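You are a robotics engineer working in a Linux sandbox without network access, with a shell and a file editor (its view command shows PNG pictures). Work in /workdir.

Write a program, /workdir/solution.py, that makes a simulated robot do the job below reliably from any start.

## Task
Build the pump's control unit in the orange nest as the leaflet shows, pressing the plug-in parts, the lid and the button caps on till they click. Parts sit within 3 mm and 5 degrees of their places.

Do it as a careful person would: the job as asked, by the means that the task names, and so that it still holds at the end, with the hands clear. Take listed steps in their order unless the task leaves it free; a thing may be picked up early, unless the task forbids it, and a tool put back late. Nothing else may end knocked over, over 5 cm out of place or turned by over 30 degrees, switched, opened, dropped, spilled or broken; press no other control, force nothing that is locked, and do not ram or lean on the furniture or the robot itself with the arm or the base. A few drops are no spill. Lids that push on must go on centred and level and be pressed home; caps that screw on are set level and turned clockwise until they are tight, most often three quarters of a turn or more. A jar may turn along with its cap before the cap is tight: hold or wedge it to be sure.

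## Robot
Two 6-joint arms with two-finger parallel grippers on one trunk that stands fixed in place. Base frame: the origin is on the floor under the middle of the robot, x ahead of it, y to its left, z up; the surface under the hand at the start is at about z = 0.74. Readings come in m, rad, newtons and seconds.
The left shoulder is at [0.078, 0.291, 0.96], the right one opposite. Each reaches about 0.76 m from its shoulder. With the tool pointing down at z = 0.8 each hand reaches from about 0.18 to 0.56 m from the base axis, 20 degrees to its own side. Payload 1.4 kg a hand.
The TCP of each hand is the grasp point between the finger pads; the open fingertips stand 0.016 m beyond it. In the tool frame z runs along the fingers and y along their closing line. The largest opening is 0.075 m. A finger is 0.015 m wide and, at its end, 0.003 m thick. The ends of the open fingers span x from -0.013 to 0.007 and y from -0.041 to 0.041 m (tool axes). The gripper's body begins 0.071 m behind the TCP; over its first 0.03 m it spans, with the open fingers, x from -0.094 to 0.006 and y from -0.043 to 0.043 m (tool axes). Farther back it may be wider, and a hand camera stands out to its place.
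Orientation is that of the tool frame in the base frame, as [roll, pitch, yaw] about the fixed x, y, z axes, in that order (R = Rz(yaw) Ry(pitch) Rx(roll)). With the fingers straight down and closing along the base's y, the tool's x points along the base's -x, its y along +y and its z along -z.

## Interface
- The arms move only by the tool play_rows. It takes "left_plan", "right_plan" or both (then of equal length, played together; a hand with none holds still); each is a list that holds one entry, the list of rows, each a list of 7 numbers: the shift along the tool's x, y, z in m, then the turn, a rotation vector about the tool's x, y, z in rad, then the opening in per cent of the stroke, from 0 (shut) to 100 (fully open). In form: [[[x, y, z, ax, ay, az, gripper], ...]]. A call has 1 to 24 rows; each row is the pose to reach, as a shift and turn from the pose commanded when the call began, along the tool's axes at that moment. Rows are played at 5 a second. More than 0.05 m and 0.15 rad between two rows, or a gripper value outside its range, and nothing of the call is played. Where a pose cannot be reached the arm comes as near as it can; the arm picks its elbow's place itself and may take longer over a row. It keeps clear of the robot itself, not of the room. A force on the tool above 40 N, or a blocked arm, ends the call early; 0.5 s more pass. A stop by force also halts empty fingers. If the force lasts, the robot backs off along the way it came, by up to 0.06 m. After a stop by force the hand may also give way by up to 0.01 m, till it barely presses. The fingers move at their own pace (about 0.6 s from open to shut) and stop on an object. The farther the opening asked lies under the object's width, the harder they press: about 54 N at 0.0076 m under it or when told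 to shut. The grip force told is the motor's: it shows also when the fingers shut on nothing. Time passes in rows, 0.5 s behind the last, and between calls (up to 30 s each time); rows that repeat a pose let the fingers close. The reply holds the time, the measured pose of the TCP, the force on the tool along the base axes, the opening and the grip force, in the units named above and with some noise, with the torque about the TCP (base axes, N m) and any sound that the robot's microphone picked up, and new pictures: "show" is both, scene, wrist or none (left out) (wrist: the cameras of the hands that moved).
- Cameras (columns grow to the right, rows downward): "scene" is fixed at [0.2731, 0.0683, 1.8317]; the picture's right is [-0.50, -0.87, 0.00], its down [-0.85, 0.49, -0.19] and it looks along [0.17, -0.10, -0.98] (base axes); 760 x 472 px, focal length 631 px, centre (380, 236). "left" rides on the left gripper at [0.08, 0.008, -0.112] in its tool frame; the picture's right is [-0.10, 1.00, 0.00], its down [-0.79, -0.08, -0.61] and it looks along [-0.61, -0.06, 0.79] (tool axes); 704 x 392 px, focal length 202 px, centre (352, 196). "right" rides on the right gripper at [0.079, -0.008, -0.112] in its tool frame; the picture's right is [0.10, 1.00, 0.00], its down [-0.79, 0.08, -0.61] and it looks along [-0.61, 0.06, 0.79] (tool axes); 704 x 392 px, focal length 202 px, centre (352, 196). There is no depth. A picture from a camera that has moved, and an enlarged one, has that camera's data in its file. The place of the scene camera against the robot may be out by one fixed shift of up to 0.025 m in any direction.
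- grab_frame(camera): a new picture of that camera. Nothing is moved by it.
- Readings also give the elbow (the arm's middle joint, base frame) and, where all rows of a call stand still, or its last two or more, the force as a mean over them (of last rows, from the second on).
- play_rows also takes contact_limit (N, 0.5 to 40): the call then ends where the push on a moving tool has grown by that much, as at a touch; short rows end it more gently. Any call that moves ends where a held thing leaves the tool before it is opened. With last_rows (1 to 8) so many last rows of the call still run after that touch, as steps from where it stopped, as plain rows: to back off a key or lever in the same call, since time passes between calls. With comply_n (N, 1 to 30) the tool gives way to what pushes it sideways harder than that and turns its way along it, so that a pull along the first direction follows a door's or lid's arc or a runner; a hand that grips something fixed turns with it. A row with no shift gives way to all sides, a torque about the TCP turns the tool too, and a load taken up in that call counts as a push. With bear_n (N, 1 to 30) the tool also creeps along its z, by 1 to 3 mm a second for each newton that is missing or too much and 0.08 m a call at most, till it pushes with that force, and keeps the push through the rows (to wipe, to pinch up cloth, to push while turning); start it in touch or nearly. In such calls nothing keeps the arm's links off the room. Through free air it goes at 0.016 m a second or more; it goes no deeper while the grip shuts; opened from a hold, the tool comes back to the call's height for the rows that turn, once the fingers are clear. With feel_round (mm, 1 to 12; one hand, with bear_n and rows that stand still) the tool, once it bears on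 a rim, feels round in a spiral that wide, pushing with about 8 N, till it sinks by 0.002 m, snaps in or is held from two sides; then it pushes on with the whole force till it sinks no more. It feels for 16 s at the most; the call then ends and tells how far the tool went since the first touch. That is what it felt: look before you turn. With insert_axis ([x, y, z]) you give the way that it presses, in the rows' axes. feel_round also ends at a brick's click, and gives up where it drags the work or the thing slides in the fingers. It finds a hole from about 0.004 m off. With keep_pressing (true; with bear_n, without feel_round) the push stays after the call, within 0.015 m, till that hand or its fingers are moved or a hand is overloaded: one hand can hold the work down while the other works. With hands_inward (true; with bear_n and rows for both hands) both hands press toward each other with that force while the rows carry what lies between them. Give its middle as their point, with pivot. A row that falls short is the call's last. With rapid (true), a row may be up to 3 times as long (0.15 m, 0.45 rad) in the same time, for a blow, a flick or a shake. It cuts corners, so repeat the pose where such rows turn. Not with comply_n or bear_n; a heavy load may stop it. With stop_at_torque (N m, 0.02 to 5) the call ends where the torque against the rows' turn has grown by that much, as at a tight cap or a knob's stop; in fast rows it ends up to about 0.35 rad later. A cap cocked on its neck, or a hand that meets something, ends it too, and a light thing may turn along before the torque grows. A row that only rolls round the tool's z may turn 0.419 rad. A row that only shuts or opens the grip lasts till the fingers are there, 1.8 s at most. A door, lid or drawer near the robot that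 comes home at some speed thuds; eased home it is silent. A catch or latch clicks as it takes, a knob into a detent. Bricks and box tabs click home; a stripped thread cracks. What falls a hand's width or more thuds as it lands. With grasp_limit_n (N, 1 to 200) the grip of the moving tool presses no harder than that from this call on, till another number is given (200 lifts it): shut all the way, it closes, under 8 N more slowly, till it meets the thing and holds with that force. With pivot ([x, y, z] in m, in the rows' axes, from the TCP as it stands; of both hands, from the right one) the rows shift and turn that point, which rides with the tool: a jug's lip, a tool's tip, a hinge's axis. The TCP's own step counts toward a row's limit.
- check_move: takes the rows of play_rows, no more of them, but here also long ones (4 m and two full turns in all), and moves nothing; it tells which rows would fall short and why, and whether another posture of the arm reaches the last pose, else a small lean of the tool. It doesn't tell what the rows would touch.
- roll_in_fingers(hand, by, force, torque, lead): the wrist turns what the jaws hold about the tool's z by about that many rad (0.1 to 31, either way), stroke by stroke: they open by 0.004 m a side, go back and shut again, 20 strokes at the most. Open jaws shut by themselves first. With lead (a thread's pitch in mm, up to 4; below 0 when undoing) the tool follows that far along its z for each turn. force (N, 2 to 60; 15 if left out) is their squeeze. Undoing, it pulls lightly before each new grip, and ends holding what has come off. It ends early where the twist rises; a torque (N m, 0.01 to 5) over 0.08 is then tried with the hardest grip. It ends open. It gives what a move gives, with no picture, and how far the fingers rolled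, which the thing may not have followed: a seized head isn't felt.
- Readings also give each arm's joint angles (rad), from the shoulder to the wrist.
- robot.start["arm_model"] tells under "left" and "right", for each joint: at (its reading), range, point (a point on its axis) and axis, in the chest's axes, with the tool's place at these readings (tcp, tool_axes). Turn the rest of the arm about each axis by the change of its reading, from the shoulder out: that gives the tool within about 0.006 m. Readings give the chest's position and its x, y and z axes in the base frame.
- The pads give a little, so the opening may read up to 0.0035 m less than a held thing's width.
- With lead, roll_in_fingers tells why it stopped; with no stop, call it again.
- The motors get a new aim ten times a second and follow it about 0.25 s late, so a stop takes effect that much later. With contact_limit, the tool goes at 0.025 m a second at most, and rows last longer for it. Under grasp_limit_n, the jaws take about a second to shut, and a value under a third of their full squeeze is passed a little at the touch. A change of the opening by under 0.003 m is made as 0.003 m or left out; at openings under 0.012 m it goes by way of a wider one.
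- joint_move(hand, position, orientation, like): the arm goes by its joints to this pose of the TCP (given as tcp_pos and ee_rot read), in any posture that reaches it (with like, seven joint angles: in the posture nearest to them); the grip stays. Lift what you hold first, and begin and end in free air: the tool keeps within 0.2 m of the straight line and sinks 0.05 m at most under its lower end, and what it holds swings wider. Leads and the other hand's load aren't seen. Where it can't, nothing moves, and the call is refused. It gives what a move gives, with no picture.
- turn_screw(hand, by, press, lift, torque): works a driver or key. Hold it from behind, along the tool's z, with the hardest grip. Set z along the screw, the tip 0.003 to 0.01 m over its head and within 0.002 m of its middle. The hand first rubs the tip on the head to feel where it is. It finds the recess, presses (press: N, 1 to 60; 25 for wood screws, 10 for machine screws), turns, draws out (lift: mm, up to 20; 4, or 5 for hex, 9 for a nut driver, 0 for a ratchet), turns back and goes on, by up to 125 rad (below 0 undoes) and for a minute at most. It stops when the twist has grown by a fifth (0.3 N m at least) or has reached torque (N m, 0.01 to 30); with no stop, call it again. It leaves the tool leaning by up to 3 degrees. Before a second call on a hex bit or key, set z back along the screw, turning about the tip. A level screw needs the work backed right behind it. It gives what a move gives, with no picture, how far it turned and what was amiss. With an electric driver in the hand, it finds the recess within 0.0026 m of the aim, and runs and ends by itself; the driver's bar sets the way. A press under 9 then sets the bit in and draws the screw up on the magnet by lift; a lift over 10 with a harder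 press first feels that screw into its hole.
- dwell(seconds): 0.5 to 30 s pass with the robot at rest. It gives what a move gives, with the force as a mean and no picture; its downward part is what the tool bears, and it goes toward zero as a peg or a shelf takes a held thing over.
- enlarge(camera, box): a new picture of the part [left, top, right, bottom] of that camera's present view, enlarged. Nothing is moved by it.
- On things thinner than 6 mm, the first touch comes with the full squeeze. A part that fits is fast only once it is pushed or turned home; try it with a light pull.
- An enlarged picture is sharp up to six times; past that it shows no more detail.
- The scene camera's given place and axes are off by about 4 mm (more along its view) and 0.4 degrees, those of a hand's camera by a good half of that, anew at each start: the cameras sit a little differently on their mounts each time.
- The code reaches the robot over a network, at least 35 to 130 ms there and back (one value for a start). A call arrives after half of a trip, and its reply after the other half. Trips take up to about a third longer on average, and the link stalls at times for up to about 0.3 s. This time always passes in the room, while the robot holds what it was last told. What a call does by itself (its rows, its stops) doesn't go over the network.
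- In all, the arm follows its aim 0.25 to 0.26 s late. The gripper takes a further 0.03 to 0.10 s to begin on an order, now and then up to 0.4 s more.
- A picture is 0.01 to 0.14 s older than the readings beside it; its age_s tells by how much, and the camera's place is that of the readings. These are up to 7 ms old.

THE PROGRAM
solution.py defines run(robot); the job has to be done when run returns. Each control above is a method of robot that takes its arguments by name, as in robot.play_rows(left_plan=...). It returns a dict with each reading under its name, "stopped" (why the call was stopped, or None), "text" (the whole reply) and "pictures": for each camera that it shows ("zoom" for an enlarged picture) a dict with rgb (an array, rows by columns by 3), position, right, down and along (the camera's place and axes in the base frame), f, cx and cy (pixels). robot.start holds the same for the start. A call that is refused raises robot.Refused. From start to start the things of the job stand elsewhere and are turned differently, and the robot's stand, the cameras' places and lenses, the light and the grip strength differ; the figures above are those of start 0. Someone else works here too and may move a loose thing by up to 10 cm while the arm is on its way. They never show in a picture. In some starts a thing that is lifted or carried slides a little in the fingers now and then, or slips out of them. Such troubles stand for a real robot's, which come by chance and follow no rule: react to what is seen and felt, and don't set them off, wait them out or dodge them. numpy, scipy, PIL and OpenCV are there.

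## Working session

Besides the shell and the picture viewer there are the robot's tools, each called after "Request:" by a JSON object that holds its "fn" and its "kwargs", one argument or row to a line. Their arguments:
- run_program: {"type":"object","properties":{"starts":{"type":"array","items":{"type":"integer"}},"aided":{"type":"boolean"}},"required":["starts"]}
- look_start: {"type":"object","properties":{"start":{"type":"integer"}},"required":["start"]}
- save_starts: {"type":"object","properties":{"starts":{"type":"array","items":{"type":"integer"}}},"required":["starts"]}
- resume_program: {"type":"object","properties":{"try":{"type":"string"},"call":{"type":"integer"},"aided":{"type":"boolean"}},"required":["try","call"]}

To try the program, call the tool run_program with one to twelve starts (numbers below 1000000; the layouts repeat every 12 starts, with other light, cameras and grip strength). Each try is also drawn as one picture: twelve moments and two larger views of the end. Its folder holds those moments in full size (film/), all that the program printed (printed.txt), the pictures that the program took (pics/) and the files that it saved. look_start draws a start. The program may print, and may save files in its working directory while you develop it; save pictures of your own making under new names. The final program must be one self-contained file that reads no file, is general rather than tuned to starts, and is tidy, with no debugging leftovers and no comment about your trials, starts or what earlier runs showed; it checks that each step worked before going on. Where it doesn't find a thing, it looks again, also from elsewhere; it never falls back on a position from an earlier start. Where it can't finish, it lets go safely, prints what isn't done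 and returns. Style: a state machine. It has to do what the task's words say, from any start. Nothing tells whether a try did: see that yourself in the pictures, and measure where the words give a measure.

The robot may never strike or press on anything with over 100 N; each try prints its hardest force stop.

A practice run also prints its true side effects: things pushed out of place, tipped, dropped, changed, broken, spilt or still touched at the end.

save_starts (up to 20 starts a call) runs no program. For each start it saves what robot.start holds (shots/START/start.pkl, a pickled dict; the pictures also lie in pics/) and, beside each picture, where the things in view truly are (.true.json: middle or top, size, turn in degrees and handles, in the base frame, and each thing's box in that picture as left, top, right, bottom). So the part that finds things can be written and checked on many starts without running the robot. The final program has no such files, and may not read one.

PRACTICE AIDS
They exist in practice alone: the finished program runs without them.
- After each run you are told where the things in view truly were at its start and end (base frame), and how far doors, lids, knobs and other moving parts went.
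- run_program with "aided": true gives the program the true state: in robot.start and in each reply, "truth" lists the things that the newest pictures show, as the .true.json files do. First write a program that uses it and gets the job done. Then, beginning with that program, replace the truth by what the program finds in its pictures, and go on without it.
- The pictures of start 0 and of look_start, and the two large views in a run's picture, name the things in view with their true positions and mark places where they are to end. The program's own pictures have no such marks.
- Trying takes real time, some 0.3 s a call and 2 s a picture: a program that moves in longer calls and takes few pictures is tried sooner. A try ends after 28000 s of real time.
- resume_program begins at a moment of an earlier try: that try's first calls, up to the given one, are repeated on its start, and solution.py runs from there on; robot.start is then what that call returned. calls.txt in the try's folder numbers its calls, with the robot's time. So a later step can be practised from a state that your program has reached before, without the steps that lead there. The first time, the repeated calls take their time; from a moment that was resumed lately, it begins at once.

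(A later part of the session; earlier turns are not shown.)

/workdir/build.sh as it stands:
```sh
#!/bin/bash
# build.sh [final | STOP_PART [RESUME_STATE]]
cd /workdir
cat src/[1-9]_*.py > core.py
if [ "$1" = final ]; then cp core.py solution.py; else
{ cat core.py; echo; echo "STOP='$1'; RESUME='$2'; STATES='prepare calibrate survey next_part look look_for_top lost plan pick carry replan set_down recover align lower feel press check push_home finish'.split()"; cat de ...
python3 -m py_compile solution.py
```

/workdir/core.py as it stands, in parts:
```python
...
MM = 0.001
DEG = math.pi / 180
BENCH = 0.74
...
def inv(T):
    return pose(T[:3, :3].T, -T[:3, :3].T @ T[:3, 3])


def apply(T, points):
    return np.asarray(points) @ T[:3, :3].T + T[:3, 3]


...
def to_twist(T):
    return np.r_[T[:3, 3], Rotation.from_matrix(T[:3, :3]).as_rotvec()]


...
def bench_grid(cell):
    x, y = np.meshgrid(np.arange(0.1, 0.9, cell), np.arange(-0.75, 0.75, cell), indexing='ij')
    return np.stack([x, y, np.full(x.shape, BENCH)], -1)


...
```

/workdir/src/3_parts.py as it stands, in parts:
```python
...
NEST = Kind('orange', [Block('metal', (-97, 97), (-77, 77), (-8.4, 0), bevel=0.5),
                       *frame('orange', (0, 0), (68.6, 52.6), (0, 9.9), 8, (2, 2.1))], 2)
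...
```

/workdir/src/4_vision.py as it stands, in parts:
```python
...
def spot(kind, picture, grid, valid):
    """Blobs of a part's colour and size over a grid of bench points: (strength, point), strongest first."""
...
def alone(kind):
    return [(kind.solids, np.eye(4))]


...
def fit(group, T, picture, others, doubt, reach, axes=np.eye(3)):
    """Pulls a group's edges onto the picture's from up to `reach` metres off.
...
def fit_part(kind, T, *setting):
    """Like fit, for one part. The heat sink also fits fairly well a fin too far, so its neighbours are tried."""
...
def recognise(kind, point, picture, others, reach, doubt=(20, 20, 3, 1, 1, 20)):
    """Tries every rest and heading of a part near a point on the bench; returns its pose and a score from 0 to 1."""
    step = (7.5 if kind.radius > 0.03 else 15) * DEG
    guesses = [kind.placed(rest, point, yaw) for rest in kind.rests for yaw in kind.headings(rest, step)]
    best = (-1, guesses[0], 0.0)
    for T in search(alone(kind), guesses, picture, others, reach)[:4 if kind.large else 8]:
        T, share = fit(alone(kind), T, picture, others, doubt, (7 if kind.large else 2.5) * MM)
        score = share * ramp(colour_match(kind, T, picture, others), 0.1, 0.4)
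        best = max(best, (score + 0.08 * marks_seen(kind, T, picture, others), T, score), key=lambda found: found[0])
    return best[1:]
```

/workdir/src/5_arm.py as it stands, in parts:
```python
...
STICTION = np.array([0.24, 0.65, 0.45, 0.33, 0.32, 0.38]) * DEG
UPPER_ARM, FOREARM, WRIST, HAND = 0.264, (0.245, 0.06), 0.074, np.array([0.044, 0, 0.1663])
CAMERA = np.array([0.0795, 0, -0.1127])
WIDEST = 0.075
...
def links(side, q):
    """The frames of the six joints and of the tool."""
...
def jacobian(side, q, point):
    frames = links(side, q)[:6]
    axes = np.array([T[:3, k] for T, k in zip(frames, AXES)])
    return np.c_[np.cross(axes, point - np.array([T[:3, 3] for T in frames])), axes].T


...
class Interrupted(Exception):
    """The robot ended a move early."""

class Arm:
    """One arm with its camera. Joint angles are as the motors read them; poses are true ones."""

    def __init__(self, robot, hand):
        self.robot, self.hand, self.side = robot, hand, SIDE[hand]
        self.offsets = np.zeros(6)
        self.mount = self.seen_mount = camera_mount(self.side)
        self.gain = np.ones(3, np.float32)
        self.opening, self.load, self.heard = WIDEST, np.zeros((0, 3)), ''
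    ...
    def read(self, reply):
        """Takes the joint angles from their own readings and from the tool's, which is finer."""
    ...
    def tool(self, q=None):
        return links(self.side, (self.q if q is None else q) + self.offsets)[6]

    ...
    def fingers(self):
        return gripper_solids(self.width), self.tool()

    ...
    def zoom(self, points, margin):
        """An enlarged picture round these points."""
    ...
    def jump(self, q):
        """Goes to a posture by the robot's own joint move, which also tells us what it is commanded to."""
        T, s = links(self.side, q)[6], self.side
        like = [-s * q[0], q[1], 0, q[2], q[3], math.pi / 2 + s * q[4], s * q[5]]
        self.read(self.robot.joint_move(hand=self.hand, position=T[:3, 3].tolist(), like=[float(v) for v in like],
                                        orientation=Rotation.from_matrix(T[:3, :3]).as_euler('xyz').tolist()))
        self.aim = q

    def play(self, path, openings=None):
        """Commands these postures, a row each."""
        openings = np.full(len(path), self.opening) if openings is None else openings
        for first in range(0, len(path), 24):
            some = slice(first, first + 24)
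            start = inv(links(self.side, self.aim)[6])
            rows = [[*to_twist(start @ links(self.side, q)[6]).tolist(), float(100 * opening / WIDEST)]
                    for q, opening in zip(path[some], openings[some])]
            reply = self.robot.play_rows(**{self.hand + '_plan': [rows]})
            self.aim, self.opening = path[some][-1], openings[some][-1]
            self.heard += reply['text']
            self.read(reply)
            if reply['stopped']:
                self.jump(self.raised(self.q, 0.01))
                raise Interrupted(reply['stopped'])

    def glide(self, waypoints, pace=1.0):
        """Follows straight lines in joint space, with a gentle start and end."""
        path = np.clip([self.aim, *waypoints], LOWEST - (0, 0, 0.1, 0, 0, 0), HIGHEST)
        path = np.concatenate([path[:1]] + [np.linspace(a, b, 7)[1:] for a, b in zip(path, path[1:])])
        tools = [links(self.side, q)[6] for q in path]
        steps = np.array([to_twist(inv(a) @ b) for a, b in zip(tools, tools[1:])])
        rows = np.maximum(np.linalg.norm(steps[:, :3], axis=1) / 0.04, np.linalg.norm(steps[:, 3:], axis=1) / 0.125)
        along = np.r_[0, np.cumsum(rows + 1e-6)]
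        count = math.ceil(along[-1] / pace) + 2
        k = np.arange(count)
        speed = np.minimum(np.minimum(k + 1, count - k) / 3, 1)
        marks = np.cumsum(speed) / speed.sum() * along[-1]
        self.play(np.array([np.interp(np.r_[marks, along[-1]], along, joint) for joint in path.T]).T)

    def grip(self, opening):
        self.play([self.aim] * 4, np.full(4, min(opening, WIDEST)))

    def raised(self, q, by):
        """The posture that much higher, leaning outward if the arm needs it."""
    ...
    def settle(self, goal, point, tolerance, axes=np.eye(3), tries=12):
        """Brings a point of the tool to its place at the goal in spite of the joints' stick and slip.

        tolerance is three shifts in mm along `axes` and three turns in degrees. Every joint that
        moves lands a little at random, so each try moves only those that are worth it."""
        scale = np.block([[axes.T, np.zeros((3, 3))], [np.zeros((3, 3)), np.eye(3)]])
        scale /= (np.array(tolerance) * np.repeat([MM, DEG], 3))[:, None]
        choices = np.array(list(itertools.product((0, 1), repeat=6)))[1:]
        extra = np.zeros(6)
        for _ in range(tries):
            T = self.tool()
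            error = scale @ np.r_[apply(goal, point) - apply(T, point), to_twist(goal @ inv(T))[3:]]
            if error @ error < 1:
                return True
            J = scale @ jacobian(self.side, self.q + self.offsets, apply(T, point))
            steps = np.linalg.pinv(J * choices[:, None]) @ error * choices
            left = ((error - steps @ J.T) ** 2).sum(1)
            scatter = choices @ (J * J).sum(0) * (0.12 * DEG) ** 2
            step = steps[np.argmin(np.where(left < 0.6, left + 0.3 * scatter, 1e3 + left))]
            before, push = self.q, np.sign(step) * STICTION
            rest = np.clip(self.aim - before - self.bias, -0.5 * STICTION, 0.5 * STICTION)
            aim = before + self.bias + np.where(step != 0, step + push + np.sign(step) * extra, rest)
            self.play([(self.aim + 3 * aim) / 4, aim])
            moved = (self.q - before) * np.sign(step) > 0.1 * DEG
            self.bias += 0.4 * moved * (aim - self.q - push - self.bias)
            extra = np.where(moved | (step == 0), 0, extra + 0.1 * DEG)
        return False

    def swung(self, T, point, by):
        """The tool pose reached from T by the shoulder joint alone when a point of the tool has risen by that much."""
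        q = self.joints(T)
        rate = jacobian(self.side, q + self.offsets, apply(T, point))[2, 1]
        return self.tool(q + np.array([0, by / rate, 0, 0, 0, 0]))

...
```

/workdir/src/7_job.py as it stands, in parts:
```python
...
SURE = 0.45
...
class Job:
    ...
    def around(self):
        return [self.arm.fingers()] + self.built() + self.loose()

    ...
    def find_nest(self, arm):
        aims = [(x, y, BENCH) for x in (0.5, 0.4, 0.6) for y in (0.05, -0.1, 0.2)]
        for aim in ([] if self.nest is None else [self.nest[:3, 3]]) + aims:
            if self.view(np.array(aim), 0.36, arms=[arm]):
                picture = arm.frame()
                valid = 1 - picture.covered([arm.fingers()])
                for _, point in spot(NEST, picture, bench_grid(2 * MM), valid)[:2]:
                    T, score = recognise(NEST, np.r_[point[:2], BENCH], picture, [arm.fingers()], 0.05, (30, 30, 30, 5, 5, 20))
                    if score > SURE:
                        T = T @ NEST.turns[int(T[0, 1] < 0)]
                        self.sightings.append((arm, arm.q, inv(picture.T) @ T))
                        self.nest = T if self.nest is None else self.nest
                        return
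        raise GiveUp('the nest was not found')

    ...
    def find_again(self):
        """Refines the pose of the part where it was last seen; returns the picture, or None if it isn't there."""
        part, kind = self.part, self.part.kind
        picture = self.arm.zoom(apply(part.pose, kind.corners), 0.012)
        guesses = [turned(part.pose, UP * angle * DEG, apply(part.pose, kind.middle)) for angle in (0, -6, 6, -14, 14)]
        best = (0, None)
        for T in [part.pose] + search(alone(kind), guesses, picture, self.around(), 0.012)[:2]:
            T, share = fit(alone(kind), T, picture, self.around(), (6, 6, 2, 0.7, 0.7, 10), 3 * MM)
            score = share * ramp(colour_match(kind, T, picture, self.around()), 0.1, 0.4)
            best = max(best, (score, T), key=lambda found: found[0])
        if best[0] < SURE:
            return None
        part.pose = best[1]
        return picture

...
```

```bash
cd /workdir && python3 - <<'EOF'
def sub(p,a,b,n=1):
    s=open(p).read();assert s.count(a)>=1,(p,a);open(p,'w').write(s.replace(a,b) if n==0 else s.replace(a,b,n))
def between(p,a,b,new):
    s=open(p).read();i=s.index(a);j=s.index(b,i);open(p,'w').write(s[:i]+new+s[j:])
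p='src/5_arm.py'
sub(p,"UPPER_ARM, FOREARM,","SCATTER = np.array([0.09, 0.15, 0.3, 0.19, 0.1, 0.1]) * DEG\nSHAKEN = np.array([1, 0, 0, 1, 1, 1])\nUPPER_ARM, FOREARM,")
between(p,"    def play(self","    def glide(",'''    def play(self, path, **options):
        """Commands these postures, a row each, or more where a step is too long for one."""
        ahead = [self.aim]
        for q in path:
            step = to_twist(inv(links(self.side, ahead[-1])[6]) @ links(self.side, q)[6])
            ahead += list(np.linspace(ahead[-1], q, 2 + int(row_length(step) / 1.1))[1:])
        del ahead[0]
        while ahead:
            start = inv(links(self.side, self.aim)[6])
            rows = np.array([to_twist(start @ links(self.side, q)[6]) for q in ahead[:24]])
            count = 1 + int(np.cumprod(row_length(np.diff(rows, axis=0)) < 1.18).sum())
            plan = [[*row.tolist(), float(100 * self.opening / WIDEST)] for row in rows[:count]]
            reply = self.robot.play_rows(**{self.hand + '_plan': [plan]}, **options)
            self.aim, ahead = ahead[count - 1], ahead[count:]
            self.heard += reply['text']
            self.read(reply)
            if reply['stopped']:
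                self.jump(self.raised(self.q, 0.01))
                raise Interrupted(reply['stopped'])

''')
sub(p,'''        rows = np.maximum(np.linalg.norm(steps[:, :3], axis=1) / 0.04, np.linalg.norm(steps[:, 3:], axis=1) / 0.125)
        along = np.r_[0, np.cumsum(rows + 1e-6)]''','''        along = np.r_[0, np.cumsum(row_length(steps) + 1e-6)]''')
sub(p,'''class Arm:''','''def row_length(twist):
    """The size of a step, in rows of a comfortable length."""
    return np.maximum(np.linalg.norm(twist[..., :3], axis=-1) / 0.04, np.linalg.norm(twist[..., 3:], axis=-1) / 0.125)


class Arm:''')
sub(p,'''        self.play([self.aim] * 4, np.full(4, min(opening, WIDEST)))''','''        self.opening = min(opening, WIDEST)
        self.play([self.aim] * 4)''')
between(p,"        tolerance is three shifts in mm along `axes` and","    def swung(",'''        tolerance is three shifts in mm along `axes` and three turns in degrees. Every joint that
        moves lands a little at random, so each try moves only those that are worth it. The light
        joints get there with a fading shake, which leaves them in the middle of their friction."""
        scale = np.block([[axes.T, np.zeros((3, 3))], [np.zeros((3, 3)), np.eye(3)]])
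        scale /= (np.array(tolerance) * np.repeat([MM, DEG], 3))[:, None]
        choices = np.array(list(itertools.product((0, 1), repeat=6)))[1:]
        extra = np.zeros(6)
        for _ in range(tries):
            T = self.tool()
            error = scale @ np.r_[apply(goal, point) - apply(T, point), to_twist(goal @ inv(T))[3:]]
            if error @ error < 1:
                return True
            J = scale @ jacobian(self.side, self.q + self.offsets, apply(T, point))
            steps = np.linalg.pinv(J * choices[:, None]) @ error * choices
            left = ((error - steps @ J.T) ** 2).sum(1)
            scatter = choices @ ((J * SCATTER) ** 2).sum(0)
            step = steps[np.argmin(np.where(left < 0.6, left + 0.3 * scatter, 1e3 + left))]
            before, way = self.q, np.sign(step)
            push, shake = way * STICTION * (1 - SHAKEN), way * STICTION * SHAKEN
            aim = before + self.bias + step + push + way * extra
            self.play([aim + size * shake for size in (3, -3, 2.5, -2, 1.5, -1, 0)])
            moved = ((self.q - before) * way > 0.1 * DEG) | (shake != 0)
            self.bias += 0.35 * moved * (aim - self.q - push - self.bias)
            extra = np.where(moved | (step == 0), 0, extra + 0.1 * DEG)
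        return False

''')
p='src/7_job.py'
between(p,"                for _, point in spot(NEST","                    if score > SURE:",'''                for _, point in spot(NEST, picture, bench_grid(2 * MM), valid)[:2]:
                    picture = arm.zoom(point[None], NEST.radius + 0.03)
                    T, score = recognise(NEST, np.r_[point[:2], BENCH], picture, [arm.fingers()], 0.05, (30, 30, 30, 5, 5, 20))
''')
sub(p,"T, share = fit(alone(kind), T, picture, self.around(), (6, 6, 2, 0.7, 0.7, 10), 3 * MM)","T, share = fit_part(kind, T, picture, self.around(), (6, 6, 2, 0.7, 0.7, 10), 3 * MM)")
sub('src/4_vision.py',"T, share = fit(alone(kind), T, picture, others, doubt, (7 if","T, share = fit_part(kind, T, picture, others, doubt, (7 if")
EOF
./build.sh case; cat > /tmp/mem.py <<'EOF'
import resource,runpy,sys
sys.argv=sys.argv[1:];sys.path.insert(0,'/workdir/dev')
try: runpy.run_path(sys.argv[0],run_name='__main__')
except BaseException as e: print(repr(e))
print('MB',resource.getrusage(resource.RUSAGE_SELF).ru_maxrss/1024)
EOF
cd dev; time python3 /tmp/mem.py t7.py; time python3 /tmp/mem.py t11.py 009_start0; free -m; nproc
```

```text
[ 0.  0.  0. -0. -0.  0.] [-0.46  0.14  1.49  1.51 -0.01  0.45] 204
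case 200 1.5 86; heat sink 296 0.7 35; board 238 0.7 70; capacitor 310 0.7 18; relay 652 1.1 18; fuse carrier 600 1.1 16; display 464 0.6 28; lid 140 0.6 88; red cap 250 0.5 10; 
case 0.3s left w=3 [396 324 769] tilt 0 q [  -3   30  120   31    0 -100] -> SEAT [460  84 777] tilt 0 q [-33  57  68  56   0 -57]
heat sin 0.3s left w=14 [628 462 778] tilt 30 q [16 67 50 34 -3 -6] -> SEAT [504 142 790] tilt 30 q [-22  39  99  13  11  19]
board 0.3s left w=20 [621 283 771] tilt 25 q [  0  68  46  46 -16 -37] -> SEAT [502  86 788] tilt 25 q [-23  53  72  45 -23 -65]
capacito 1.0s left w=20 [368   7 757] tilt 45 q [-55  44 102  24  44  76] -> SEAT [478  41 795] tilt -45 q [-49  66  65  54  45 -84]
relay 0.9s right w=22 [472 -40 758] tilt 0 q [ 28  67  52  61   0 -62] -> bench up=0.0 [287 -77 758] tilt 0 q [ 37  30 123  27   0 -87]
relay 0.9s right w=22 [299 -91 761] tilt -40 q [ 17  49 109  41  36 -61] -> bench up=1.0 [361 289 766] tilt 50 q [ 65  72  51   8 -12 -10]
relay 0.4s left w=13 [368 301 769] tilt -10 q [ -7  39 106  44   5 -33] -> SEAT [476 102 788] tilt -10 q [-17  46  87  44 -10 107]
GiveUp('no way to grip the fuse carrier')
MB 224.81640625
009_start0 6s  case:P6 heat:21,x,x,x boar:P4 capa:18 rela:15,21,x fuse:15,x,x,x disp:18,x,x,x lid:P5 red :8 yell:10,x,x,x firs:18,15,13,x seco:15,13,x,18
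MB 196.74609375
               total        used        free      shared  buff/cache   available
Mem:            3984         381        3303          13         520        3603
Swap:              0           0           0
2
real	0m13.255s
user	0m14.635s
sys	0m0.368s

real	0m6.183s
user	0m6.222s
sys	0m0.392s
```

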